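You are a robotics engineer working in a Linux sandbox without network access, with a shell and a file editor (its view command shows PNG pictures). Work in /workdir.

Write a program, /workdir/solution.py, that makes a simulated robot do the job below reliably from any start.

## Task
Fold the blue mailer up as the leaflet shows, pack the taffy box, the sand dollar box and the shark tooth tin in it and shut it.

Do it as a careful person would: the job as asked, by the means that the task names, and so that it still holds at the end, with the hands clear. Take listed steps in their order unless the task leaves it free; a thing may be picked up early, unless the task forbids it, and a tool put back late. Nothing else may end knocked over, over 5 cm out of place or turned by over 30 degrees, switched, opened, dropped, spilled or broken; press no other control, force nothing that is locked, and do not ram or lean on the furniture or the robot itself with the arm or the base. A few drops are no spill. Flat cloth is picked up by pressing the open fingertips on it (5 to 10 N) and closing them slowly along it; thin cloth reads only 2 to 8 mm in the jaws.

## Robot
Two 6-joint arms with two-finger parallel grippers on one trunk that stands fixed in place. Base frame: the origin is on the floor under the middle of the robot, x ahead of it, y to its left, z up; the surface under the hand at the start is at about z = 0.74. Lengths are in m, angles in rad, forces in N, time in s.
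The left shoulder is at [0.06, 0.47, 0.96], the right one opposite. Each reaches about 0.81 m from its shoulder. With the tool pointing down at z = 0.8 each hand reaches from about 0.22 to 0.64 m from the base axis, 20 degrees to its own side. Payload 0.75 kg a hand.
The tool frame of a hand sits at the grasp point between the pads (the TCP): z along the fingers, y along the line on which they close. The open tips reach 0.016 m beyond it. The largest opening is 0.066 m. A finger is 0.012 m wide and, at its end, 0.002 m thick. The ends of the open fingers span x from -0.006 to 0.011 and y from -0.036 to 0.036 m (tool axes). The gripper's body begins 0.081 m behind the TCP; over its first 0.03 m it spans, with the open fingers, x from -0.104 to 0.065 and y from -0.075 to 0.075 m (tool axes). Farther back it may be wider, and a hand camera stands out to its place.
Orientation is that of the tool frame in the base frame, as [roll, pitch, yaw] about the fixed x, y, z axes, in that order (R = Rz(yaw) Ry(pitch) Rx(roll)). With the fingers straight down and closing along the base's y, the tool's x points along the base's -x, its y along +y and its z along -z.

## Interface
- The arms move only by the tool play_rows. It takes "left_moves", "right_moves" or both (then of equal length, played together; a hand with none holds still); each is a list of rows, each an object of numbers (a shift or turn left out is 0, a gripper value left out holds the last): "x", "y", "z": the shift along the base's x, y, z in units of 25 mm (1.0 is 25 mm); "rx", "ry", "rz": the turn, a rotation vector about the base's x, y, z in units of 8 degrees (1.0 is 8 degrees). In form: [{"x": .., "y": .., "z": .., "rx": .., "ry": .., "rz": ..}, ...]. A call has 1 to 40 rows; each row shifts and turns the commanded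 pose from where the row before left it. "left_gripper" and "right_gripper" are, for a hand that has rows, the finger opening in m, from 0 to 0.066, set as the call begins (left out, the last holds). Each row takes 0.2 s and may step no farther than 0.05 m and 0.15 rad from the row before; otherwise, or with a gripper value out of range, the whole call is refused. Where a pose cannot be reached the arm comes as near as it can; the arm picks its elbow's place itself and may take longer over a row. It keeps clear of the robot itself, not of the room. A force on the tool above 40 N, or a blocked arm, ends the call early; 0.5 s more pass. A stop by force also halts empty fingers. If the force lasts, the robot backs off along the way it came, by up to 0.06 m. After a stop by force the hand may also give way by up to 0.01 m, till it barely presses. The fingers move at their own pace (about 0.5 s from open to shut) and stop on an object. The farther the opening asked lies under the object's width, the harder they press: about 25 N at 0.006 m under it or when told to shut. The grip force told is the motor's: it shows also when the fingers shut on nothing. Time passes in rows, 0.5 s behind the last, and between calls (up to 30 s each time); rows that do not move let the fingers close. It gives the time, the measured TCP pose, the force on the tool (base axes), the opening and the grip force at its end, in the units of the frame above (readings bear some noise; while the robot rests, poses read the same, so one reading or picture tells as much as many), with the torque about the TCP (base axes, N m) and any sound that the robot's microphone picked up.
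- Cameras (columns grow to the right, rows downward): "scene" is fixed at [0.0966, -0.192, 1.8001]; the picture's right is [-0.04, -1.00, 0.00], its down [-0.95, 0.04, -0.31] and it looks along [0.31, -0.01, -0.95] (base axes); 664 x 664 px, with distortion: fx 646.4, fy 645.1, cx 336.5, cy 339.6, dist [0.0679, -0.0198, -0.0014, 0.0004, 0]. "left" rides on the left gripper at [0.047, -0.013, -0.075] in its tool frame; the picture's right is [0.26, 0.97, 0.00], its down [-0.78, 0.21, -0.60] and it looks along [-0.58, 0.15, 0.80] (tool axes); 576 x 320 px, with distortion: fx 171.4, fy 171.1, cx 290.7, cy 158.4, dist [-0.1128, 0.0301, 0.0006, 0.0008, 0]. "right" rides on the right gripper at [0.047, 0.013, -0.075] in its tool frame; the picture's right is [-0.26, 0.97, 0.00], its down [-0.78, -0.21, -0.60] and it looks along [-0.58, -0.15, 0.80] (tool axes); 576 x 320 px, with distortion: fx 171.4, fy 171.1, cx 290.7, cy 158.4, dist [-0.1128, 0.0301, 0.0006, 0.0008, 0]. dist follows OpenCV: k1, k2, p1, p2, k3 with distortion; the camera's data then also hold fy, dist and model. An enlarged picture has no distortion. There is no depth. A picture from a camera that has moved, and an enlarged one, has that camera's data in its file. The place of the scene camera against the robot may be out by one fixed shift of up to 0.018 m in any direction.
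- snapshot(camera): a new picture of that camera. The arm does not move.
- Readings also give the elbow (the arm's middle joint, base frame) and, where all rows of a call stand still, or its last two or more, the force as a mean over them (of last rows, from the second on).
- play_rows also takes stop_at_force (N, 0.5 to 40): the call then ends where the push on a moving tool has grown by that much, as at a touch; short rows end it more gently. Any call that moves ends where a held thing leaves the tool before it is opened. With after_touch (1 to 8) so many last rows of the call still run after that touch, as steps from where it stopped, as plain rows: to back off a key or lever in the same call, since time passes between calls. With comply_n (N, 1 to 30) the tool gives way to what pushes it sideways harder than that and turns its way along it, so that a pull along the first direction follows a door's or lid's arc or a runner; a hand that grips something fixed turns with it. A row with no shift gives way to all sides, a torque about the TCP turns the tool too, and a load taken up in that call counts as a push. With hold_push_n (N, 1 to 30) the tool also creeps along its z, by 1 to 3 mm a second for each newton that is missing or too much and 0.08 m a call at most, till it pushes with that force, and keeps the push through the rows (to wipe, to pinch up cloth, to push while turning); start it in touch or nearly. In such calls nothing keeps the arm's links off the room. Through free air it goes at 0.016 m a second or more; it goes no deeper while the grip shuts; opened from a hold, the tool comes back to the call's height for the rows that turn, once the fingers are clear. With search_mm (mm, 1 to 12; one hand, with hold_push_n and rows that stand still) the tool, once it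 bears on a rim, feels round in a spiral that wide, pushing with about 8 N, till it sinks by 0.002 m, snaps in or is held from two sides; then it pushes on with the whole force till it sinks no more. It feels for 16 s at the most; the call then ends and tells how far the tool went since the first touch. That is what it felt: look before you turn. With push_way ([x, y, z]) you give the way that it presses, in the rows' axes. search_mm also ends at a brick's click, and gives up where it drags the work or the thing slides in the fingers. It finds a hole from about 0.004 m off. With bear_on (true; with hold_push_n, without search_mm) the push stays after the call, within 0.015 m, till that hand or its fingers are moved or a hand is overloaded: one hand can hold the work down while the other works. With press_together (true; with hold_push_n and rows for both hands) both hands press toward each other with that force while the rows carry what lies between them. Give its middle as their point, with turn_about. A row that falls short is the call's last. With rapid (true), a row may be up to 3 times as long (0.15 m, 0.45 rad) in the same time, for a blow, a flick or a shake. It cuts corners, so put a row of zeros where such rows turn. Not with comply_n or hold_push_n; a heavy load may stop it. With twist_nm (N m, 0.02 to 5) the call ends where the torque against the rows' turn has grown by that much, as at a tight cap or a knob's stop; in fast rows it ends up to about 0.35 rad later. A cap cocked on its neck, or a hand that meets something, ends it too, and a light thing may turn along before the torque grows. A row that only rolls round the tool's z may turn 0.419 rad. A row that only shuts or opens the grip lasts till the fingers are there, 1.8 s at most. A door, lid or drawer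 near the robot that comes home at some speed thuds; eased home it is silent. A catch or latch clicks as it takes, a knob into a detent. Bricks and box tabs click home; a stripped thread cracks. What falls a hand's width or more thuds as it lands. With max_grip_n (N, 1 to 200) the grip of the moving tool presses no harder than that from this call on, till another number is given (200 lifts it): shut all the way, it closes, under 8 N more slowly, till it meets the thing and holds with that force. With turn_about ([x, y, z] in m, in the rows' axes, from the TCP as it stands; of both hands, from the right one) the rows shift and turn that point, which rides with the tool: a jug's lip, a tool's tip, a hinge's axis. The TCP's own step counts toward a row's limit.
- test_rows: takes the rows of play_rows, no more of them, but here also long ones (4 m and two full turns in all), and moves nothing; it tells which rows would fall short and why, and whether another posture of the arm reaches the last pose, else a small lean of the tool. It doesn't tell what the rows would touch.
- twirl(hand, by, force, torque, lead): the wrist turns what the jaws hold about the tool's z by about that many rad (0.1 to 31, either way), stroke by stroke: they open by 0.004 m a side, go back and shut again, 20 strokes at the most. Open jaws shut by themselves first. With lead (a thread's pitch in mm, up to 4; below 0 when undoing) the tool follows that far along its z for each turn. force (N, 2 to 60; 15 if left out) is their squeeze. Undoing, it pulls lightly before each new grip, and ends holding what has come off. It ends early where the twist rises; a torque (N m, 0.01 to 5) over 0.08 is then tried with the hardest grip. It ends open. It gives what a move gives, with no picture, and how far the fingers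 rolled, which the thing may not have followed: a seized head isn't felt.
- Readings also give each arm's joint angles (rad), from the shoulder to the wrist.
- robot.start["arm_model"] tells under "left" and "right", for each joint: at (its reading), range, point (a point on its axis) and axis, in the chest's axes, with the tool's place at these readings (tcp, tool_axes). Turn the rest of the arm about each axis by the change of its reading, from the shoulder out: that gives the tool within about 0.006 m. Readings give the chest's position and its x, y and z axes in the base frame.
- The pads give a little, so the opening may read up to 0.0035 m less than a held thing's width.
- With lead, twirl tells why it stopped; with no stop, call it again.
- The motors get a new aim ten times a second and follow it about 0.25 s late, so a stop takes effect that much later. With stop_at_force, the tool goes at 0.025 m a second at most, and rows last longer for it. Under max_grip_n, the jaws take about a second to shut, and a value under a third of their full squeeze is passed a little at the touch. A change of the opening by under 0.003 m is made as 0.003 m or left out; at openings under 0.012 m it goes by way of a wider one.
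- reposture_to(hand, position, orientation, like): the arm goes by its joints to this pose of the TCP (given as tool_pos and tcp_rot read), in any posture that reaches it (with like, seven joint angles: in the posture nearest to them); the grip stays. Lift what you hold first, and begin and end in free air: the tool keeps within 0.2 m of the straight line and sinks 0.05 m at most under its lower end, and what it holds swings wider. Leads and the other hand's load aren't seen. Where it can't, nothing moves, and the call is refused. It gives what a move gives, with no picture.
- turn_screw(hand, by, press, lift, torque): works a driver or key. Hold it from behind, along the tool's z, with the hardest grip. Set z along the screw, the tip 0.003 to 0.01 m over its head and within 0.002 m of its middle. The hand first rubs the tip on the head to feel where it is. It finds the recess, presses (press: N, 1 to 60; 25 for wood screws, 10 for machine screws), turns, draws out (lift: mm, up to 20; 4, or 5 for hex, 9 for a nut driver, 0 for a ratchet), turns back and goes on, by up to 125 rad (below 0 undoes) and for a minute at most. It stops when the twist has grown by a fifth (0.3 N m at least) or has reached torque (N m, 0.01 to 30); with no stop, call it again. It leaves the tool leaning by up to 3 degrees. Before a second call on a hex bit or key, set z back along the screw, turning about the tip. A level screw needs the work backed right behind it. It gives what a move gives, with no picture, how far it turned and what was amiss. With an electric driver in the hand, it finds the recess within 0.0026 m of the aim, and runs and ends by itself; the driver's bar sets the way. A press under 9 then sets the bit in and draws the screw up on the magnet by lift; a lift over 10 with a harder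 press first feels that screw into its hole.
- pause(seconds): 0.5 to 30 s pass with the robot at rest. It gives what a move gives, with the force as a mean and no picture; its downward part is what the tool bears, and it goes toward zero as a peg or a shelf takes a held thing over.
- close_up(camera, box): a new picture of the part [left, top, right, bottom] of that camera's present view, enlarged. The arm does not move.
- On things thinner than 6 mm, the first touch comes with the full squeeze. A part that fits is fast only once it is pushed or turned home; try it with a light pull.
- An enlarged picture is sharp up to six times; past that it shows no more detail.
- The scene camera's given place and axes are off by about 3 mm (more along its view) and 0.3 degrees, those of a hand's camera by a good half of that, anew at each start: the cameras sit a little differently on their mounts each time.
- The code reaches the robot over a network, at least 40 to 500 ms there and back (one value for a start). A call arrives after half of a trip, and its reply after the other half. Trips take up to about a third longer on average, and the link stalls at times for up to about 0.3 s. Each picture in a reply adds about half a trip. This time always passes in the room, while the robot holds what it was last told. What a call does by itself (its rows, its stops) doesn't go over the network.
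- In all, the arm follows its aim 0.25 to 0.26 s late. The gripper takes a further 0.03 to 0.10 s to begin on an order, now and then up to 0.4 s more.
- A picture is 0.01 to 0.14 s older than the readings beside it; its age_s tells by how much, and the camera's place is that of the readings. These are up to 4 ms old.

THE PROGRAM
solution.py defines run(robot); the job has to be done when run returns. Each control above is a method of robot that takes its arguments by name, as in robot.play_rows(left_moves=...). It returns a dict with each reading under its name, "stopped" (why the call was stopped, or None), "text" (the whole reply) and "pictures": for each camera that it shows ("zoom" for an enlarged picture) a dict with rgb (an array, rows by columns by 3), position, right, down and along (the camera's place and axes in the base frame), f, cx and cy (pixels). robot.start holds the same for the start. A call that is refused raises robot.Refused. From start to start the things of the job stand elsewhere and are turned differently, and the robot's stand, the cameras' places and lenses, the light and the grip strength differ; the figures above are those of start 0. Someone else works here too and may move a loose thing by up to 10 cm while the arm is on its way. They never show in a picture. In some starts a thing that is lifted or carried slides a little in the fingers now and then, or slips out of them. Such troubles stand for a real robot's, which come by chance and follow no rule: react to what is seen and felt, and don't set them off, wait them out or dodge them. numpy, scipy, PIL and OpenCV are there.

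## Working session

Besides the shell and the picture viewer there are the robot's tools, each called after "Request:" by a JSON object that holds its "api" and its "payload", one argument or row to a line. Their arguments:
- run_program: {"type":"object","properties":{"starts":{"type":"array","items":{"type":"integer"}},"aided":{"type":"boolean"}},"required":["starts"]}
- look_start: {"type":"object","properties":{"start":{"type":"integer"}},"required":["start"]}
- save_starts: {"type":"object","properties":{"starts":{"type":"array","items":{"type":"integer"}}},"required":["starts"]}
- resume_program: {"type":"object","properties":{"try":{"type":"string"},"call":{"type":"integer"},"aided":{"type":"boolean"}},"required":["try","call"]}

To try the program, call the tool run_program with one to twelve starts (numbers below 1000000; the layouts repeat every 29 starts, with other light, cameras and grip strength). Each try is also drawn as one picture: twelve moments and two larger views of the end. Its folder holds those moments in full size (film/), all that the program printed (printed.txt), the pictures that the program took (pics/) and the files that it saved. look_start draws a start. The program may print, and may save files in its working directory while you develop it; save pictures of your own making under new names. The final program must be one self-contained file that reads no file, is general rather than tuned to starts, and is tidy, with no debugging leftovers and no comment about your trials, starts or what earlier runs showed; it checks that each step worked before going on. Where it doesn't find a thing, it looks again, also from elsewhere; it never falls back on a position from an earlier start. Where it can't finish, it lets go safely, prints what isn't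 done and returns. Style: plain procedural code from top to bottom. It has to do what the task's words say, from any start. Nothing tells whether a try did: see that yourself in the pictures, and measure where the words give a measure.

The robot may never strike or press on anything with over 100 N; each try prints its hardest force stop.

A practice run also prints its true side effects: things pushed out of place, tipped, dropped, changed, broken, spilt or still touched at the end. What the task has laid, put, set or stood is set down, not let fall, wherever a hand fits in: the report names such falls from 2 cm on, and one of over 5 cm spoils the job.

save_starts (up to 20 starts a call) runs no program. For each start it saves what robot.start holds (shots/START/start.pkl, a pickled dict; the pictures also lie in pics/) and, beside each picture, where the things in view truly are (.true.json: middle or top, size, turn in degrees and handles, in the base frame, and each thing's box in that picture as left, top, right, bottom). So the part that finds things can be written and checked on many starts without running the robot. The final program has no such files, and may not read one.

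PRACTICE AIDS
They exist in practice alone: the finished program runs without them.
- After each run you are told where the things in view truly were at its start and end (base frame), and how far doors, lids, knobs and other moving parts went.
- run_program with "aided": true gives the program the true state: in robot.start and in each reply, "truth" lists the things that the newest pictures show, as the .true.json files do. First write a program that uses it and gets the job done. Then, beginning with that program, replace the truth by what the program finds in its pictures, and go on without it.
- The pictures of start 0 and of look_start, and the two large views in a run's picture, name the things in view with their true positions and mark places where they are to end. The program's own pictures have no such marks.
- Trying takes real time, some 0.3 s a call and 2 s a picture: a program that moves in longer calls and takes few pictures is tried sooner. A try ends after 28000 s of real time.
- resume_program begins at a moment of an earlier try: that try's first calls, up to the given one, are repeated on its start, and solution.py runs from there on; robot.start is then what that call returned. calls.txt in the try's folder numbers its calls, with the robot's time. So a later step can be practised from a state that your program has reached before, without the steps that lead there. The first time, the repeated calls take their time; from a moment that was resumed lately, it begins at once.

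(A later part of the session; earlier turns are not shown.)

```bash
cd /workdir; cat act.py start.py items.py
```

```text
SHUT_TIP = (3, 0, 15)
WORK = np.array([0.385, 0, TABLE])


def at(point, R, tip=SHUT_TIP, push=(0, 0, 0)):
    """Way point with the tool's point tip at a point of the mailer's frame (both mm); R and push in its axes."""
    centre, M = S["box"]
    return centre + M @ (np.array(point, float) - R @ tip) / 1000, M @ R, M @ np.array(push, float)


def local(p):
    return S["box"][1].T @ (p - S["box"][0]) * 1000


def tip_at(hand, tip=SHUT_TIP):
    p, R = where(hand)
    return local(p + R @ tip / 1000)


def heading(azimuth, elevation):
    a, e = np.radians([azimuth, elevation])
    return np.array([np.cos(a) * np.cos(e), np.sin(a) * np.cos(e), -np.sin(e)])


def chisel(azimuth, elevation, side):
    """Fingers one behind the other; the camera is on their left (side 1) or right (side -1)."""
    return aim(heading(azimuth, elevation), side * heading(azimuth + 90, 0))


def rear_tip(side, width):
    return 3, -side * (500 * width + 0.5), 15


def glide(goals, grip=None):
    """Go through free air, by the joints, without sinking under the straight line."""
    paths = {}
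    spans = {hand: (S["arm"][hand]["q"], joints_for(hand, *goal[:2])) for hand, goal in goals.items()}
    n = 2 + int(max(np.abs(b - a).max() for a, b in spans.values()) / 0.11)
    for hand, (a, b) in spans.items():
        poses = [true_pose(hand, a + (b - a) * t) for t in np.linspace(0, 1, n + 1)]
        line = np.linspace(poses[0][0][2], poses[-1][0][2], n + 1)
        paths[hand] = [(p + UP * max(0, z - p[2]), R) for (p, R), z in zip(poses, line)][1:]
    return move(paths, step=0.045, turn=0.14, grip=grip)


def press(paths, **options):
    """A move against the work, which a stop by force merely cuts short."""
    with suppress(Upset):
        move(paths, **options)


def raised(pose, height):
    return pose[0] + UP * height, pose[1]


def rise(hand, height=0.07, back=0.0):
    p, R = where(hand)
    if len(S["arm"][hand]["goal"]) > 2 and np.any(S["arm"][hand]["goal"][2]):
        move({hand: [(p + UP * 0.002, R)]})
    trim(hand)
    move({hand: [(p + UP * height - R[:, 2] * back, R)]})


def glance(expected=None):
    """Make sure that the mailer still lies about where it was last seen."""
    centre, M = S["box"]
    look(expected)
    if np.linalg.norm(S["box"][0] - centre) > 0.015 or abs(yaw_of(S["box"][1] @ M.T)) > 6:
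        raise Upset("the mailer has moved")


def confirm(expected, least):
    """Whether hinges have at least these angles; if they don't seem to, look again from elsewhere."""
    reached = lambda: all(S["angles"][name] > angle for name, angle in least.items())
    look(expected)
    if not reached():
        withdraw(44)
        look(expected)
    return reached()


def hold(hand, point, R, height=0.08):
    """Press on the mailer with the shut fingers."""
    S["holder"] = hand
    glide({hand: raised(at(point, R), height)}, grip={hand: 0})
    glance()
    move({hand: [raised(at(point, R), 0.008)]})
    trim(hand)
    move({hand: [at(point, R, push=-force * UP) for force in (0, 2.5, 7, 12, 17)]}, step=0.004)
    show('hold', hand)  #dev


def arc(hinge, out, radius, degrees):
    a = np.radians(degrees)
    return np.array([*hinge, 1.5]) + radius * (np.cos(a) * np.array([*out, 0]) + np.sin(a) * UP)


def wait(seconds):
    order("pause", seconds=seconds)


def on_flap(hinge, out, degrees, radius, R, tip=SHUT_TIP, force=0, inward=0, gap=1.5):
    """Way point with the fingertip pushing on the outer face of a flap that stands at that angle."""
    a, o = np.radians(degrees), np.array([*out, 0.0])
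    along, across = np.cos(a) * o + np.sin(a) * UP, np.cos(a) * UP - np.sin(a) * o
    return at(arc(hinge, out, radius, degrees) - gap * across, R, tip, force * across - inward * along)


def jaws(hand, width, force=200):
    return order("play_rows", **{hand + "_moves": [{}], hand + "_gripper": width}, max_grip_n=force)[hand + "_grip_width"]


def begin(robot):
    S.update(robot=robot, reply=robot.start, arm={}, adrift=set(), heard=[], angles={}, items={}, held=None, holder=None,
             balance={}, error={"left": np.zeros(18), "right": np.zeros(18), "scene": np.zeros(6)})
    S["scene"] = as_view("scene", robot.start["pictures"]["scene"])
    for hand in SIDE:
        rest_here(hand)


def lookout(hand, lean=30):
    """High over the hand's own side of the table, with its camera turned toward the middle."""
    s = SIDE[hand]
    R = aim(heading(-90 * s, 90 - lean), (0, s, 0))
    return np.array([0.39, 0.36 * s, 1.16]) + 0.2 * R[:, 2], R


def withdraw(lean=30):
    glide({hand: lookout(hand, lean) for hand in SIDE}, grip={hand: OPEN for hand in SIDE})
    for hand in sorted(S["adrift"]):
        swing(hand, *lookout(hand, lean))


def survey(leans=(-14, 10, 30)):
    views = []
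    for lean in leans:
        withdraw(lean)
        wait(0.5)
        views += [hand_view(hand) for hand in SIDE]
    return views + [scene_view(np.array([0.44, 0, TABLE]), 1.1)]


def close_views(hand):
    """Views of the flat blank from poses of the hand that are spread widely."""
    s, random, views = SIDE[hand], np.random.default_rng(1), []
    middle = np.clip(S["box"][0] + S["box"][1] @ (0, 0.04, 0), (0.36, -0.06, 0), (0.4, 0.06, 1))
    while len(views) < 9:
        p = middle + random.uniform((-0.08, 0.04 * s - 0.1, 0.06), (0.08, 0.04 * s + 0.1, 0.13))
        lean = np.radians(random.uniform(0, 40)) * heading(random.uniform(0, 360), 0)
        R = rot(lean) @ about("z", -s * random.uniform(-15, 85)) @ DOWN
        q = inverse(hand, p, R)
        if q[2] > 0.3 and 0.45 < q[4] < 2 and abs(q[3]) < 1.4 and abs(q[5]) < 2.3 and 0.28 < p[0] - 0.2 * R[0, 2] < 0.5:
            glide({hand: (p, R)})
            wait(0.5)
            views.append(hand_view(hand))
    glide({hand: lookout(hand)})
    return views


def find_blank():
    """Find the blank and calibrate the arms and the cameras on it."""
    for _ in range(3):
        views = survey()
        S["balance"] = {name: white_balance([view for view in views if view["name"] == name]) for name in S["error"]}
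        views = [as_view(view["name"], view) for view in views]
        S["box"] = search_mailer([corrected(view) for view in views], {}, (0.38, 0), 0.25, range(-180, 180, 15))
        if len(calibrate(views, (0.03, 0.025, 0.02, 0.012, 0.008, 0.005))[0]) < 300:
            continue
        for hand in SIDE:
            rest_here(hand, S["arm"][hand]["command"])
            views += close_views(hand)
        keep('cal', views)  #dev
        miss, matches = calibrate(views, (0.03, 0.025, 0.02, 0.015, 0.012, 0.008, 0.005, 0.003, 0.003))
        for hand in SIDE:
            rest_here(hand, S["arm"][hand]["command"])
        S['gauge'] = flat_truth(S['robot'].T)[0] - S['box'][0] if S['robot'].T else 0  #dev
        log('cal', offby(), np.median(miss).round(2), (miss > 1.5).mean().round(3), sorted(len(m[0]) for m in matches)[:5])  #dev
        if np.median(miss) < 0.55 and sum(len(match[0]) < 30 for match in matches) <= 3:
            return views[:7]
    raise GiveUp("finding the blank")


def strain(hand, p, R):
    """How ill a pose suits the arm; over 1 it is out of bounds."""
    q = inverse(hand, p, R)
    wrist = p - 0.2 * R[:, 2] - shoulder(hand)
    from_trunk = p[0] + (np.array([(0, 45, -90), (0, -45, -90), (30, 0, -80), (0, 0, -200)]) @ R[0]).min() / 1000
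    return max(np.linalg.norm(wrist) / 0.588, q[1] / 1.16, abs(q[3]) / 2.2, abs(q[5]) / 2.85, q[4] / 2.1, 1.25 - q[4],
               0.22 / max(np.linalg.norm(wrist[:2]), 0.01), 0.215 / max(from_trunk, 0.01))


def grasp_pose(place, R, height=0.0):
    return place + (height + 0.006) * UP - R @ SHUT_TIP / 1000, R


def choose_grasp(hand, place, yaws, tilts):
    """Of the axes that can reach an item, those that are upright and keep the hand on its near side; or None."""
    corners = np.array([(0, 75, -85), (0, -75, -85), (65, 0, -80), (-104, 0, -95)]) / 1000
    best = (np.inf, None)
    for yaw, tilt in grid(yaws, tilts):
        R = about("z", yaw) @ about("y", -tilt) @ DOWN
        if max(strain(hand, *grasp_pose(place, R, height)) for height in (0, 0.07)) < 1:
            cost = abs(tilt) + 4 * abs(inverse(hand, *grasp_pose(place, R))[5]) \
                + 600 * max(0, place[0] + (corners @ R[0]).max() - 0.54)
            best = min(best, (cost, R, tilt), key=lambda grasp: grasp[0])
    return best[1:]


def on_table(name):
    """Whether an item's place on the table is known, or can be found from one set of views or another."""
    for leans in ((-14, 10, 30), (-25, 0, 20, 42)):
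        if S["items"].get(name) is None:
            views = [coloured(view) for view in survey(leans)]
            S["items"][name] = find_item(name, views, REGION)
    return S["items"][name] is not None


def locate(name):
    if not on_table(name):
        raise Upset(name + " is not on the table")
    return S["items"][name]


def hand_for(place):
    return "left" if place[1] > 0 else "right"


def look_closely(name, hand):
    """Look at an item from just above it; true if it still lies where it was taken to lie."""
    place = S["items"][name][0]
    wait(0.5)
    view = hand_view(hand)
    keep(name[:4], [view])  #dev
    found = S["items"][name] = find_item(name, [coloured(view)], square(place, 0.12, 0.006))
    log(' ', name, 'seen', found and ((found[0] - place) * 1e3).round(), itemoff(name))  #dev
    return found is not None and np.linalg.norm(found[0] - place) < 0.025


def unfit(name, places):
    """How ill these places suit an item: off the bare table or near its edge, or close to another item."""
    half = ITEMS[name].max() / 2
    spots = places[:, None] + np.r_[ring(half + 0.03, 0), ring(half + 0.01, 0), ring(half / 2, 0)]
    cost = 10 * (1 - lookup(S["table"], (spots[..., :2] - REGION[0])[..., ::-1] / 0.008).mean(1))
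    for other, found in S["items"].items():
        if found is not None and other != name:
            cost += 30 * np.maximum(0, half + ITEMS[other].max() / 2 + 0.045 - np.linalg.norm(places - found[0], axis=1))
    return cost


def pull_nearer(name, hand):
    """Press on an item that lies too far off to be grasped, and slide it toward the shoulder."""
    place, s = S["items"][name][0], SIDE[hand]
    turns = np.array([0, -15, 15, -30, 30])
    ways = np.array([about("z", turn) @ unit((shoulder(hand) - place) * (1, 1, 0)) for turn in turns])
    way = ways[(unfit(name, place + 0.08 * ways) + 0.02 * np.abs(turns)).argmin()]
    choices = [chisel(np.degrees(np.arctan2(-way[1], -way[0])) + turn * s, elevation, -s)
               for turn, elevation in grid((0, 15, 30), range(30, 80, 5))]
    R = min(choices, key=lambda R: max(strain(hand, *grasp_pose(place + d * way, R, height))
                                       for d, height in grid((0, 0.08), (0.01, 0.08))))
    pose = lambda d, height, force=0: (*grasp_pose(S["items"][name][0] + d * way, R, THICK - 0.005 + height),
                                       force * (0.5 * way * (d > 0) - UP))
    log('  pull', np.degrees(np.arcsin(-R[2, 2])).round(), np.degrees(inverse(hand, *pose(0, 0)[:2])).round(), np.degrees(inverse(hand, *pose(0.08, 0)[:2])).round())  #dev
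    glide({hand: pose(0, 0.06)}, grip={hand: 0})
    if look_closely(name, hand):
        move({hand: [pose(0, 0.008)]})
        trim(hand)
        move({hand: [pose(0, 0), pose(0, 0, 6), pose(0.01, 0, 6), pose(0.08, 0, 6), pose(0.08, 0.003)]}, step=0.008)
        S["items"][name] = S["items"][name][0] + 0.07 * way, S["items"][name][1]
        log('  pulled', itemoff(name))  #dev
    rise(hand)


def in_fingers(name, hand):
    return -0.006 < S["reply"][hand + "_grip_width"] - ITEMS[name][1] < 0.004


def check_held(name, hand):
    if not in_fingers(name, hand):
        raise Upset(name + " is not in the fingers")


def pick(name, tilts):
    """Take an item off the table; tilts gives, for a hand, the leans of the tool that will do."""
    unseen = np.full(3, np.inf)
    for _ in range(6):
        place, yaw = locate(name)
        hand = hand_for(place)
        yaws = yaw + np.arange(0, 360, {TAFFY: 180, SAND: 90, TIN: 15}[name])
        R, *tilt = choose_grasp(hand, place, yaws, tilts(hand))
        if R is None:
            pull_nearer(name, hand)
            continue
        glide({hand: grasp_pose(place, R, 0.07)}, grip={hand: OPEN})
        if np.linalg.norm(place - unseen) > 0.006 and not look_closely(name, hand):
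            unseen = place if S["items"][name] is None else unseen
            continue
        place, now = S["items"].pop(name)
        period = 180 if name == TAFFY else 90
        twist = (now - yaw + period / 2) % period - period / 2
        if abs(twist) > 20:
            S["items"][name] = place, now
            continue
        R = about("z", twist) @ R
        move({hand: [grasp_pose(place, R, 0.022)]})
        trim(hand)
        move({hand: [grasp_pose(place, R)]}, step=0.008)
        move({hand: [grasp_pose(place, R)] * 6}, grip={hand: 0}, max_grip_n=9)
        show('gripped', hand)  #dev
        check_held(name, hand)
        S["held"] = name, hand, place, R
        move({hand: [grasp_pose(place, R, 0.028)]}, step=0.012)
        check_held(name, hand)
        return hand, tilt[0]
    raise Upset(name + " can't be grasped")


def obstruction(name, places):
    """How far an item at these places reaches into the room that the folding takes."""
    half = ITEMS[name].max() / 2
    in_lane = np.minimum(0.4 - np.abs(places[..., 1]), 0.09 - np.abs(places[..., 0] - 0.375))
    return half + np.maximum(in_lane, 0.3 - np.linalg.norm(places - WORK, axis=-1))


def parking_place(name, hand, tilt):
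    """A bare spot on that hand's side, out of the way of the folding, and the axes with which to reach it."""
    s = SIDE[hand]
    places = SURFACE[(s * SURFACE[:, 1] > 0.15) & (np.linalg.norm(SURFACE - shoulder(hand), axis=1) < 0.6)]
    cost = unfit(name, places) + 10 * np.maximum(0, obstruction(name, places)) \
        + np.linalg.norm(places[:, :2] - (0.37, 0.42 * s), axis=1)
    yaws = {TAFFY: (0, 180), SAND: (0, 90, 180, 270), TIN: range(0, 360, 30)}[name]
    for place in places[cost.argsort()]:
        R = choose_grasp(hand, place, yaws, [tilt])[0]
        if R is not None:
            return place, R
    raise Upset("there is no place for the " + name)


def put_down(name, hand, place, R):
    glide({hand: grasp_pose(place, R, 0.03)})
    check_held(name, hand)
    move({hand: [grasp_pose(place, R, 0.01)]})
    trim(hand)
    move({hand: [(*grasp_pose(place, R), -UP)]}, step=0.004)
    S["held"] = None
    move({hand: [grasp_pose(place, R)] * 2}, grip={hand: OPEN}, max_grip_n=200)
    move({hand: [grasp_pose(place, R, 0.07)]})
    S["items"][name] = place, yaw_of(about("z", -90) @ R[:, [1, 0, 2]])


def park(name):
    """Set an item aside, if it lies where the folding needs the room."""
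    if obstruction(name, locate(name)[0]) < -0.03:
        return True
    hand, tilt = pick(name, lambda hand: range(-35, 36, 5))
    place, R = parking_place(name, hand, tilt)
    put_down(name, hand, place, R)
    look_closely(name, hand)
    glide({hand: lookout(hand)})
    return np.linalg.norm(locate(name)[0] - place) < 0.04


def seen_inside(name, pictures):
    spots = S["box"][0] + grid(around(0, 0.056, 0.004), around(0, 0.028, 0.004), [0]) @ S["box"][1].T
    marks = item_marks(name, 0.003 + THICK * (name != TAFFY))
    found = best_place([coloured(view) for view in pictures], marks, spots[:, :2], [0])
    log(' ', name, 'inside %.2f' % found[0], local(found[1]).round(), truthof(name))  #dev
    return found[0] > 0.3


def pack(name):
    """Lay the taffy box on the mailer's floor, the two small things side by side on it."""
    if not on_table(name):
        return seen_inside(name, look())
    u, base = {TAFFY: (0, 3), SAND: (-29, 19), TIN: (29, 19)}[name]
    far = lambda hand: np.linalg.norm((at((u, 0, 0), DOWN)[0] - shoulder(hand))[:2]) - 0.572
    hand, tilt = pick(name, lambda hand: [-np.clip(300 * far(hand), 0, 15)])
    s = -SIDE[hand]
    R = about("z", 90 - 90 * s) @ about("y", -tilt) @ DOWN
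    glide({hand: at((215 * s, -50, 38), R)})
    glance()
    move({hand: [at(point, R) for point in ((205 * s, -50, 83), (u, -50, 80), (u, -20, 71), (u, -8, base + 26))]},
         step=0.02)
    check_held(name, hand)
    trim(hand)
    move({hand: [at((u, -3, base + 10), R), at((u, -2, base + 7), R)]}, step=0.005)
    show('down', hand)  #dev
    S["held"], opening = None, min(OPEN, S["reply"][hand + "_grip_width"] + 0.007)
    move({hand: [at((u, -2, base + 8), R)] * 3}, grip={hand: opening}, max_grip_n=200)
    move({hand: [at(point, R) for point in ((u, -3, base + 20), (u, -15, 66), (u, -50, 80), (150 * s, -50, 95))]},
         step=0.015)
    withdraw()
    return seen_inside(name, look())
```

```bash
cd /workdir; cat fold.py lid.py main.py tail.py
```

```text
def slide_blank(goal):
    """Press on two flat spots of the blank and slide it toward a pose."""
    centre, M = S["box"]
    spin = rotvec(goal[1] @ M.T)
    spots = [(0, -85, 3), (0, 100, 3), (0, 170, 3)] \
        + [(s * u, v, 3) for s in (-1, 1) for u, v in ((120, 0), (105, -80), (105, 80), (60, 150))]
    flat = lambda v: abs(v) < 50 or S["angles"].get("back" if v > 0 else "front", 0) < 20
    tracks = np.array([[centre + t * (goal[0] - centre) + rot(t * spin) @ M @ spot / 1000 for t in np.linspace(0, 1, 9)]
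                       for spot in spots if flat(spot[1])])
    cramped = np.maximum(0, 0.275 - tracks[..., 0].min(1))
    paths = {}
    for hand, s in SIDE.items():
        handy = (centre + goal[0]) / 2 + (0, 0.13 * s, 0)
        track = tracks[(np.linalg.norm(tracks[:, 4] - handy, axis=1) + 4 * cramped).argmin()]
        choices = [aim(heading(-azimuth * s, elevation), -UP) for azimuth, elevation in grid((70, 85, 100), (65, 73))]
        R = min(choices, key=lambda R: max(strain(hand, p + height * UP, R) for p in track for height in (0.015, 0.075)))
        paths[hand] = [(p - R @ (0.008, 0, 0.015), R, 4 * way / max(np.linalg.norm(way), 0.001) - 8 * UP)
                       for p, way in zip(track, np.gradient(track, axis=0))]
    glide({hand: raised(path[0], 0.06) for hand, path in paths.items()}, grip={hand: 0 for hand in SIDE})
    move({hand: [raised(path[0], 0.008)] for hand, path in paths.items()})
    trim(*SIDE)
    move({hand: [(*path[0][:2], -force * UP) for force in (0, 4, 8)] for hand, path in paths.items()})
    slip = {hand: (where(hand)[0] - path[0][0]) * (1, 1, 0) for hand, path in paths.items()}
    move({hand: [(p + slip[hand], R, push) for p, R, push in path] for hand, path in paths.items()}, step=0.012)
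    S["box"] = goal
    for hand in SIDE: show('slid', hand)  #dev
    for _ in range(3):
        miss = {hand: (path[-1][0] + slip[hand] - where(hand)[0]) * (1, 1, 0) for hand, path in paths.items()}
        if max(map(np.linalg.norm, miss.values())) < 0.004:
            break
        move({hand: [(S["arm"][hand]["goal"][0] + miss[hand], *path[-1][1:])] for hand, path in paths.items()}, step=0.006)
    move({hand: [raised(where(hand), 0.003), raised(where(hand), 0.06)] for hand in SIDE})


def lay_out():
    """Turn the blank so that its front points at one arm and its lid at the other; returns these two."""
    side = 1 if abs(yaw_of(S["box"][1])) > 135 else -1
    goal = np.array([0.39, 0.04 * side, TABLE]), about("z", 90 + 90 * side)
    slack = 1.6 if S["angles"] else 1
    for _ in range(8):
        turn = yaw_of(goal[1] @ S["box"][1].T)
        log('  to turn %.0f' % turn, ((goal[0] - S['box'][0]) * 1e3).round())  #dev
        if abs(turn) < 5 * slack and np.linalg.norm(S["box"][0] - goal[0]) < 0.013 * slack:
            return ("left", "right")[::side]
        if abs(turn) > 50:
            slide_blank((np.array([0.36, 0.03, TABLE]), about("z", 50 * np.sign(turn)) @ S["box"][1]))
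        else:
            slide_blank((goal[0], about("z", np.clip(0.2 * turn, -5, 5)) @ goal[1]))
        look()
    raise Upset("the blank doesn't slide")


def pry(hand, hinge, out, radius, side, force, lift, degrees, bow=0):
    """Raise a flat flap by the friction of a fingertip on its edge, till its crease keeps some of the bend."""
    o = np.array([*out, 0.0])
    R, tip = chisel(np.degrees(np.arctan2(-o[1], -o[0])), 80, side), rear_tip(side, OPEN)
    edge = np.array([*hinge, 0]) + radius * o
    glide({hand: at(edge + 6 * o + 50 * UP, R, tip)}, grip={hand: OPEN})
    glance()
    move({hand: [at(edge + 6 * o + 7 * UP, R, tip)]})
    trim(hand)
    move({hand: [at(edge + 5 * o, R, tip, -k * UP) for k in (1, 4, 1.5)]
          + [at(edge, R, tip, -2 * UP - 7 * k * o) for k in (0.3, 0.7, 1)]}, step=0.004)
    show('edge', hand, tip)  #dev
    move({hand: [on_flap(hinge, out, degrees * t, radius - bow * t * t, R, tip, min(1, 0.3 + 2 * t) * lift,
                         min(force, 8 + 16 * t)) for t in (0, 0.12, 0.25, 0.4, 0.55, 0.7, 0.85, 1)]}, step=0.012)
    show('pried', hand, tip)  #dev
    wait(1.5)
    top = tip_at(hand, tip)
    move({hand: [at(top, R, tip), at(top + 15 * o, R, tip), at(edge + 14 * o + 25 * UP, R, tip)]})
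    show('let go', hand, tip)  #dev


def slip_under(hand, hinge, out, radius, side, depth):
    """Bring the rear fingertip under the raised edge of a flap."""
    o = np.array([*out, 0.0])
    R, tip = chisel(np.degrees(np.arctan2(-o[1], -o[0])), 45, side), rear_tip(side, 0.036)
    edge = np.array([*hinge, 2.5]) + radius * o
    glide({hand: at(edge + 14 * o + 18 * UP, R, tip)}, grip={hand: 0.036})
    move({hand: [at(edge + 9 * o + 4 * UP, R, tip)]})
    trim(hand)
    move({hand: [at(edge + 5 * o, R, tip), at(edge - 4 * o, R, tip), at(edge - depth * o + UP, R, tip, -2 * o)]},
         step=0.004)
    show('under', hand, tip)  #dev
    return tip


def fold_front():
    """Fold the front wall far over, so that it springs back to upright."""
    front, back = lay_out()
    s = SIDE[front]
    hinge, out = (22 * s, -51.5), (0, -1)
    hold(back, (22 * s, 32, 3), chisel(-90, 50, s))
    if S["angles"].get("front", 0) < 12:
        pry(front, hinge, out, 58, -s, 13, 4.5, 35)
    tip = slip_under(front, hinge, out, 58, -s, 8)
    R = chisel(90, 50, -s)
    move({front: [on_flap(hinge, out, b, 51, R, tip, 4, np.interp(b, (0, 60, 100, 130), (5, 0, 0, 1.2)),
                          np.interp(b, (0, 50), (5, 1.5))) for b in range(15, 140, 10)]
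          + [on_flap(hinge, out, 143, 51, R, tip, 8, 2), on_flap(hinge, out, 146, 51, R, tip, 11, 3)]}, step=0.012)
    show('over', front, tip)  #dev
    wait(9)
    show('held', front, tip)  #dev
    move({front: [on_flap(hinge, out, b, 51, R, tip) for b in (125, 105, 85, 65)]
          + [at((22 * s, -95, 75), R, tip)]}, step=0.02)
    show('back', front, tip)  #dev
    rise(back, 0.1, 0.05)
    rise(front)
    return confirm({"front": 86, "left front ear": -15, "right front ear": -15}, {"front": 81})


def fold_back():
    """Raise the back wall by the lid, then fold it far over; the holding hand leans out of the lid's way."""
    front, back = lay_out()
    s = SIDE[front]
    hinge, out = (0, 51.5), (0, 1)
    lean = lambda elevation: chisel(-90, elevation, s)
    hold(front, (0, -15, 3), chisel(90, 82, -s), 0.09)
    move({front: [at((0, -15, 3), chisel(90, e, -s), push=-15 * UP) for e in (74, 66, 58, 50)]})
    S["angles"]["front"] = 55
    show('leant', front)  #dev
    if S["angles"].get("back", 0) < 18:
        pry(back, hinge, out, 208.8, s, 9, 1.25, 27, 3)
        tip = slip_under(back, hinge, out, 208.8, s, 12)
        move({back: [on_flap(hinge, out, b, r, lean(e), tip, 1.8, 2) for b, r, e in
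                     ((5, 193, 45), (12, 185, 40), (20, 180, 38), (35, 180, 38), (50, 180, 48), (65, 180, 60),
                      (78, 180, 64))]})
        show('up', back, tip)  #dev
        wait(1)
        move({back: [on_flap(hinge, out, b, r, lean(e), tip) for b, r, e in ((60, 185, 55), (46, 195, 46), (44, 235, 44))]})
        show('off', back, tip)  #dev
    glide({back: at((0, 270, 70), lean(28))}, grip={back: 0})
    glance({"back": max(27, S["angles"].get("back", 0)), "lid": S["angles"].get("lid", 9)})
    if S["angles"]["back"] < 18:
        raise Upset("the back wall has stayed flat")
    move({back: [at((0, 170, 50), lean(25))]})
    move({back: [on_flap(hinge, out, b, r, lean(25), force=f) for b, r, f in
                 ((42, 125, 2), (55, 115, 3), (68, 100, 3), (76, 54, 5), (92, 52, 7))]}, step=0.02)
    show('up', back)  #dev
    S["angles"].update(back=70, lid=-15)
    move({back: [on_flap(hinge, out, b, 52, lean(e), force=f, inward=f / 8) for b, e, f in
                 ((105, 27, 7), (118, 30, 10), (130, 35, 12), (141, 40, 13))],
          front: [at((0, -15, 3), chisel(90, 50, -s), push=-f * UP) for f in (15, 11)]}, step=0.007)
    show('over', back)  #dev
    show('holder', front)  #dev
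    wait(2.5)
    press({back: [on_flap(hinge, out, 147, 52, lean(42), force=14, inward=2)]}, step=0.002)
    show('more', back)  #dev
    wait(7)
    show('held', back)  #dev
    move({back: [on_flap(hinge, out, b, 50, lean(27), force=f) for b, f in ((130, 6), (110, 2), (90, 0), (70, 0))]
          + [at((0, 170, 45), lean(25)), at((0, 250, 60), lean(25))]}, step=0.02)
    move({front: [at((0, -15, 3), chisel(90, e, -s), push=-8 * UP) for e in (60, 70, 82)]})
    show('upright', front)  #dev
    rise(front, 0.09)
    withdraw()
    return confirm({"back": 84, "lid": -25, "front": 71, "left back ear": -19, "right back ear": -19}, {"back": 79})


def carry(hand, goal):
    """Take the mailer by its front wall and slide it to a pose."""
    side, wall = -SIDE[hand], S["angles"]["front"]
    R, point = chisel(90, min(wall, 84), side), arc((-30 * side, -51.5), (0, -1), 38, wall)
    glide({hand: raised(at(point, R), 0.06)}, grip={hand: 0.03})
    glance()
    move({hand: [raised(at(point, R), 0.01)]})
    trim(hand)
    move({hand: [at(point, R)]})
    jaws(hand, 0, 12)
    show('gripped', hand)  #dev
    centre, M = S["box"]
    spin, path = rotvec(goal[1] @ M.T), []
    for t in np.linspace(0, 1, 9):
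        bow = np.sin(np.pi * t) * abs(spin[2]) * np.array([-0.016, 0.025, 0])
        S["box"] = centre + t * (goal[0] - centre) + bow, rot(t * spin) @ M
        path.append(raised(at(point, R), 0.001))
    move({hand: path + [at(point, R)]}, step=0.02, turn=0.09)
    show('carried', hand)  #dev
    jaws(hand, 0.03)
    move({hand: [raised(at(point, R), 0.1)]})
    glide({hand: lookout(hand)})
    look()


def face_robot():
    """Bring the mailer to where each hand has a side of it, with the lid away from the robot."""
    for _ in range(4):
        turn = yaw_of(about("z", 90) @ S["box"][1])
        if abs(turn) < 6 and np.linalg.norm(S["box"][0] - WORK) < 0.02:
            return True
        withdraw()
        carry("right" if turn > 0 else "left", (WORK, about("z", -90)))
    raise Upset("the mailer doesn't slide")


def on_ear(s, end, wall, degrees, R, force, height=14):
    a = np.radians(degrees)
    along, across = np.array([s * np.cos(a), 0, np.sin(a)]), np.array([-s * np.sin(a), 0, np.cos(a)])
    Q = about("x", end * wall)
    point = np.array([0, end * 51.5, 1.5]) + Q @ (np.array([s * 84.8, end * height, 0]) + 36 * along - 2.5 * across)
    return at(point, R, push=force * Q @ across)


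def fold_ears(hand):
    """Fold the two ears of a side far in; the hands stay at the mailer."""
    s = -SIDE[hand]
    azimuth = 90 + 90 * s
    glide({hand: at((170 * s, 0, 90), chisel(azimuth, 45, s))}, grip={hand: 0})
    hold(OTHER[hand], (35 * s, -3, 3), about("x", 6) @ chisel(azimuth + 180, 62, s))
    glance()
    for end in (-1, 1):
        lean = lambda b: about("x", 14 - 3 * end) @ chisel(azimuth - s * end * np.interp(b, (60, 150), (0, 15)), 46, s)
        move({hand: [at((160 * s, 0, 35), lean(0)), at((160 * s, end * 95, 22), lean(0)),
                     on_ear(s, end, 80, -58, lean(0), 0)]})
        trim(hand)
        move({hand: [on_ear(s, end, 80, b, lean(b), np.interp(b, (-5, 15), (0, 2.5)),
                            np.interp(b, (55, 95, 146), (12, 19, 10)))
                     for b in (-30, -5, 15, 35, 55, 75, 95, 115, 132, 146)]}, step=0.012)
        show('ear', hand)  #dev
        wait(2)
        move({hand: [on_ear(s, end, 80, b, lean(b), 0, 10) for b in (130, 105, 80, 60)]}, step=0.02)
        show('back', hand)  #dev
    move({hand: [at((160 * s, 20, 70), lean(0))]})
    right_walls(hand)
    rise(OTHER[hand], 0.1)
    withdraw()
    ears = [hand + " front ear", hand + " back ear"]
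    return confirm({**dict.fromkeys(ears, 88), "front": 87, "back": 86, "lid": -21}, dict.fromkeys(ears, 65))


def right_walls(hand):
    """Push the front and the back wall upright again, while the other hand holds the mailer."""
    s = -SIDE[hand]
    R = about("x", 15) @ chisel(90 + 90 * s, 44, s)
    move({hand: [at((145 * s, -60, 40), R), at((110 * s, -88, 32), R), at((72 * s, -85, 30), R)]})
    move({hand: [at((72 * s, -66, 30), R), at((72 * s, -58, 30), R, push=(0, 2, 0))]}, step=0.008)
    show('front', hand)  #dev
    Q = about("x", 8) @ chisel(90 + 100 * s, 35, s)
    move({hand: [at((74 * s, -75, 30), R), at((140 * s, -75, 45), R), at((160 * s, 30, 100), Q), at((155 * s, 135, 110), Q),
                 at((104 * s, 135, 110), Q)]})
    move({hand: [at((104 * s, 64, 110), Q)]}, step=0.015)
    show('back', hand)  #dev
    move({hand: [at((104 * s, 105, 110), Q), at((165 * s, 105, 110), Q), at((180 * s, 20, 90), Q)]})
    show('done', hand)  #dev


def on_inner(s, roll, radius, R, tip, force):
    """Way point with the fingertip on a side's inner wall, which is rolled that far over the ears."""
    top, a = np.radians(min(roll, 90)), np.radians(roll)
    along, across = np.array([-s * np.sin(a), 0, np.cos(a)]), np.array([-s * np.cos(a), 0, -np.sin(a)])
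    hinge = np.array([s * (88.3 - 6.8 * np.sin(top)), 0, 59.5 + 6.8 * np.cos(top)])
    return at(hinge + radius * along - 2 * across, R, tip, force * across)


def fold_side(hand):
    """Raise a side's outer wall, roll its inner wall over the ears and press the tab into its slot."""
    s, other, wall = -SIDE[hand], OTHER[hand], hand + " outer wall"
    lean = lambda elevation: about("x", np.interp(elevation, (45, 66), (0, 16))) @ chisel(90 + 90 * s, elevation, s)
    hinge, out, tip = (88.3 * s, -22), (s, 0), rear_tip(-s, 0.048)
    hold(other, (-12 * s, -5, 3), about("x", 6) @ chisel(270 + 90 * s, 66, s))
    stood = S["angles"].get(wall, 0) > 80
    S["heard"].clear()
    if S["angles"].get(wall, 0) < 20:
        pry(hand, (146.3 * s, -22), out, 62.5, s, 9, 2.9, 44, 0.5)
        rear = slip_under(hand, hinge, out, 120.5, s, 12)
        move({hand: [on_flap(hinge, out, b, r, lean(e), rear, 2) for b, r, e in
                     ((8, 106, 45), (20, 102, 42), (35, 100, 40), (50, 100, 40), (65, 100, 45), (80, 100, 50),
                      (98, 100, 55))]}, step=0.02)
        show('up', hand, rear)  #dev
        move({hand: [on_flap(hinge, out, b, r, lean(e), rear) for b, r, e in
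                     ((80, 106, 50), (60, 108, 45), (45, 112, 42), (38, 140, 42))]})
        S["angles"].update({wall: 39, hand + " inner wall": 15})
    else:
        glide({hand: at((240 * s, 0, 80), lean(50), tip)})
    move({hand: [at((205 * s, 0, 70), lean(50), tip), at((170 * s, 0, 62), lean(50), tip)]}, grip={hand: 0.048})
    show('off', hand, tip)  #dev
    glance({wall: S["angles"][wall]})
    if S["angles"][wall] < 20:
        raise Upset("the side wall has stayed flat")
    trim(hand)
    move({hand: [on_flap((88.3 * s, 0), out, b, r, lean(50), tip, 2) for b, r in ((45, 90), (60, 84), (75, 80), (85, 80))]})
    show('o85', hand, tip)  #dev
    move({hand: [on_inner(s, roll, r, lean(e), tip, 7) for roll, r, e in
                 ((30, 15, 50), (55, 15, 55), (80, 15, 60), (102, 16, 66))]}, step=0.01, turn=0.06)
    show('roll102', hand, tip)  #dev
    rise(other, 0.05, 0.1)
    move({hand: [on_inner(s, roll, r, lean(e), tip, f) for roll, r, e, f in
                 ((108, 26, 78, 5), (114, 38, 90, 4), (122, 43, 90, 3), (130, 48, 90, 3))]}, step=0.01, turn=0.06)
    show('roll130', hand, tip)  #dev
    for width, u, w in ((0.039, 73, 25), (0.03, 77, 22), (0.021, 81, 19), (0.012, 85, 18)):
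        press({hand: [at((u * s, 0, w), lean(90), push=-2 * UP)] * 2}, grip={hand: width}, max_grip_n=24)
        show('pinch', hand)  #dev
    clicked = seat_tab(hand, lean(90))
    withdraw()
    parts = " front ear", " back ear", " wall top", " inner wall"
    S["angles"].update({hand + part: 90 for part in parts}, front=89, back=89)
    return confirm({wall: 90}, {wall: 80}) and (clicked or stood)


def seat_tab(hand, R):
    """Squeeze the rolled wall, then draw the eased fingers down it till the tab clicks into its slot."""
    s = -SIDE[hand]
    clicked = lambda: any("click" in line for line in S["heard"])
    for stroke in range(5):
        jaws(hand, 0)
        show('hard', hand)  #dev
        press({hand: [at((85 * s, 0, 17), R, push=-k * UP) for k in (6, 12, 17)]}, step=0.005)
        press({hand: [at((85 * s, 0, 16), R, push=-17 * UP)] * 8}, grip={hand: 0.0052})
        show('eased', hand)  #dev
        press({hand: [at((85 * s, 0, 14), R)]})
        jaws(hand, 0.024)
        if stroke > 0 and clicked():
            break
        move({hand: [at((85 * s, 0, 17), R)]})
    move({hand: [at((85 * s, 0, 100), R)]}, grip={hand: 0.04})
    show('off', hand)  #dev
    return clicked()


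LID_HINGE = np.array([0, 52.5, 59.5])


def spoke(degrees):
    """Direction in the mailer's frame, counted from backward over upward to forward."""
    return np.array([0, np.cos(np.radians(degrees)), np.sin(np.radians(degrees))])


def lid_angle():
    return S["angles"]["back"] + S["angles"]["lid"]


def hold_floor(hand):
    s = SIDE[hand]
    hold(hand, (20 * s, -8, 3), about("x", 8) @ chisel(90 - 90 * s, 70, s), 0.085)


def crease_tuck(hand):
    """Pinch the tuck flap from the side and roll it over."""
    s = -SIDE[hand]

    def pose(u, tilt, tuck, force=0):
        lid = lid_angle() + tilt
        point = LID_HINGE + 99.6 * spoke(lid) + 22 * spoke(lid + tuck) + [u * s, 0, 0]
        return at(point, aim((-s, 0, 0), spoke(lid + tuck)), push=-force * spoke(lid + 90))

    hold_floor(OTHER[hand])
    glide({hand: pose(150, 0, S["angles"].get("tuck", 0))}, grip={hand: 0.05})
    glance({"lid": S["angles"]["lid"], "tuck": S["angles"].get("tuck", 0)})
    tuck = S["angles"]["tuck"]
    move({hand: [pose(80, 0, tuck)]})
    trim(hand)
    move({hand: [pose(59, 0, tuck)]}, step=0.01)
    jaws(hand, 0)
    show('pinched', hand)  #dev
    move({hand: [pose(59, min(b / 4, 4), b, min(b / 8, 2)) for b in np.linspace(tuck, 120, 13)]})
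    show('rolled', hand)  #dev
    wait(2)
    move({hand: [pose(59, 2, b) for b in range(110, 59, -10)]})
    jaws(hand, 0.02)
    move({hand: [pose(150, 2, 60)]})
    show('off', hand)  #dev
    rise(OTHER[hand], 0.11)
    withdraw()
    return confirm({"lid": -22, "tuck": 60}, {"tuck": 40})


def fold_wing(hand):
    """Push a wing of the lid far over, from behind."""
    s = -SIDE[hand]
    u = np.array([s, 0, 0])

    def pose(wing, force, tilt, d=33):
        w, normal = np.radians(wing), spoke(lid_angle() + tilt + 90)
        along, across = np.cos(w) * u + np.sin(w) * normal, np.cos(w) * normal - np.sin(w) * u
        R = about("x", 10) @ chisel(90 + 90 * s + s * np.interp(wing, (0, 90, 165), (15, 0, -20)), 28, s)
        point = LID_HINGE + 77 * u + 39 * spoke(lid_angle() + tilt) + d * along - (2 + 4 * abs(np.cos(w))) * across
        return at(point, R, push=force * across)

    hold_floor(OTHER[hand])
    glide({hand: pose(-20, 0, -10, 100)}, grip={hand: 0})
    move({hand: [pose(-25, 0, 0, 40)]})
    trim(hand)
    move({hand: [pose(*a) for a in ((0, 1, 0), (18, 5, 10), (40, 5, 9), (65, 5, 6), (90, 5, 1), (110, 5, -5), (130, 5, -12),
                                    (150, 6, -18), (160, 5, -20))]}, step=0.008)
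    show('wing', hand)  #dev
    wait(3)
    move({hand: [pose(*a) for a in ((145, 3, -15), (120, 1, -8), (95, 0, -3), (70, 0, 0), (50, 0, 0, 70))]}, step=0.02)
    show('off', hand)  #dev
    rise(OTHER[hand], 0.11)
    withdraw()
    return confirm({"lid": -25, hand + " wing": 96}, {hand + " wing": 80})


def hold_wall(hand):
    """Press on a side wall with one fingertip; the other lies against its outer face."""
    s = -SIDE[hand]
    R, tip = about("x", 8) @ chisel(90 + 90 * s, 45, s), (3, s * 4.5, 15.5)
    pose = lambda u, w, force=0: at((u * s, 0, w), R, tip, (-0.08 * force * s, 0, -force))
    S["holder"] = hand
    glide({hand: pose(125, 110)}, grip={hand: 0.009})
    glance()
    move({hand: [pose(98, 66)]})
    trim(hand)
    move({hand: [pose(90, 64), pose(82, 64)] + [pose(82, 61, force) for force in (0, 3, 7, 12, 18)]}, step=0.004)
    show('holding', hand, tip)  #dev


def push_lid(hand, end):
    """Push the lid over to that angle, keep it there a while and follow it back."""
    s, start = -SIDE[hand], lid_angle()
    lean = lambda b: about("x", np.interp(b, (60, 150), (-25, 5))) \
        @ chisel(90 + 90 * s, np.interp(b, (60, 150), (32, 72)), s)
    pose = lambda b, force: at(LID_HINGE + np.interp(b, (60, 130), (92, 85)) * spoke(b)
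                               - np.interp(b, (60, 130), (12, 3)) * spoke(b + 90), lean(b), push=force * spoke(b + 90))
    p, R, _ = pose(start - 10, 0)
    glide({hand: (p - np.interp(start, (60, 130), (0.1, 0.03)) * R[:, 2], R)}, grip={hand: 0})
    move({hand: [(p, R)]})
    move({hand: [pose(b, np.interp(b, (175, 183), (3, 8))) for b in np.linspace(start, end, 12)]}, step=0.012)
    show('lid', hand)  #dev
    wait(5)
    move({hand: [pose(b, 0) for b in np.linspace(160, max(100, start - 15), 5)]}, step=0.02)
    show('up', hand)  #dev
    rise(hand, 0.03, np.interp(start, (60, 130), (0.1, 0.03)))


def tuck_in(hand):
    """Bend the tuck flap in with the lower finger, and lower it behind the front wall."""
    s, lid, tuck = SIDE[hand], lid_angle(), S["angles"]["tuck"]
    R, tip = chisel(90 - 12 * s, 68, -s), rear_tip(-s, 0.057)

    def pose(lid, tuck, force=0, drag=0):
        along, across = spoke(lid + tuck), spoke(lid + tuck + 90)
        point = LID_HINGE + (25 * s, 0, 0) + 99.6 * spoke(lid) + 37 * along - 2 * across
        return at(point, R, tip, force * across - drag * along)

    glide({hand: pose(lid - 16, tuck)}, grip={hand: 0.057})
    move({hand: [pose(lid - 6, tuck)]})
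    trim(hand)
    for a in ((lid + 2, tuck, 0.5), (135, 76, 3, 1), (138, 90, 5, 1), (141, 103, 6.5), (143, 116, 7.5), (150, 116, 7, -1),
              (157, 114, 6, -2)):
        move({hand: [pose(*a)]}, step=0.012)
        show('tuck%d/%d' % a[:2], hand, tip)  #dev
    move({hand: [pose(158, 104), at((25 * s, -62, 72), R, tip), at((25 * s, -70, 120), R, tip)]}, step=0.012)
    show('off', hand, tip)  #dev


def shut():
    """Shut the lid once with its tuck flap outside, which sets its crease; then tuck the flap in and press it home."""
    if lid_angle() < 100:
        face_robot()
    hold_wall("right")
    if lid_angle() < 125:
        push_lid("left", 175)
        glance({"lid": 51, "tuck": 56})
    if lid_angle() > 115 and S["angles"]["tuck"] < 85:
        tuck_in("left")
        look({"lid": 66, "tuck": 102})
    if lid_angle() > 140 and S["angles"]["tuck"] > 80:
        push_lid("left", 184)
    jaws("right", 0.016)
    rise("right", 0.05, 0.05)
    withdraw()
    wait(10)
    return confirm({"lid": 91, "tuck": 89}, {"lid": 84, "tuck": 76})


def let_go():
    """Take the hands off whatever they touch and out of the way; a held item goes back to where it lay."""
    held, S["held"] = S["held"], None
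    for hand in sorted(SIDE, key=lambda hand: hand == S["holder"]):
        rest_here(hand, S["arm"][hand]["command"])
        if held and held[1] == hand and in_fingers(*held[:2]):
            rise(hand, max(0.01, TABLE + 0.1 - where(hand)[0][2]))
            put_down(*held)
        elif where(hand)[0][2] < TABLE + 0.2:
            jaws(hand, min(OPEN, S["reply"][hand + "_grip_width"] + 0.008))
            rise(hand, 0.02, 0.08)
    withdraw()


def insist(what, *steps):
    """Do the steps till the last one tells that they have worked."""
    if skip(): return  #dev
    upset = False
    for _ in range(5):
        log('STEP', what)  #dev
        try:
            if upset:
                let_go()
                look({name: S["angles"][name] for name in loose_hinges()})
            upset = False
            if [step() for step in steps][-1]:
                ckpt(what)  #dev
                return
            log('NOT DONE', what)  #dev
        except (Upset, S["robot"].Refused) as trouble:
            log('UPSET', what, trouble)  #dev
            print(what + ":", trouble)
            upset = True
    raise GiveUp(what)


def find_all():
    views = [coloured(view) for view in find_blank()]
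    for name in ITEMS:
        S["items"][name] = find_item(name, views, REGION)
        log(' ', name, itemoff(name))  #dev
        locate(name)
    S["table"] = bare_table(views)
    return True


def run(robot):
    resume(robot)  #dev
    try:
        insist("finding the things", find_all)
        for name in sorted(ITEMS, key=lambda name: S["items"][name][0][0]):
            insist("setting the " + name + " aside", lambda: park(name))
        insist("laying the blank out", withdraw, look, lay_out)
        insist("folding the front wall", fold_front)
        insist("folding the back wall", fold_back)
        for hand in ("right", "left"):
            insist("folding the " + hand + " ears", face_robot, lambda: fold_ears(hand))
        for hand in SIDE:
            insist("folding the " + hand + " side", face_robot, lambda: fold_side(hand))
        insist("creasing the tuck flap", face_robot, lambda: crease_tuck("left"))
        for hand in SIDE:
            insist("folding the " + hand + " wing", face_robot, lambda: fold_wing(hand))
        for name in ITEMS:
            insist("packing the " + name, face_robot, lambda: pack(name))
        insist("shutting the lid", shut)
    except GiveUp as step:
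        log('GIVE UP', step)  #dev
        print("Not done:", step, "and the steps after it")
        with suppress(Upset, robot.Refused):
            let_go()


_run=run
def run(robot):
    try: _run(robot)
    except Done: return
    if 'DRY' not in globals(): S['robot'].pause(seconds=30); look(); log('END',tangles().get('Lid'),tangles().get('Tuck'))
```

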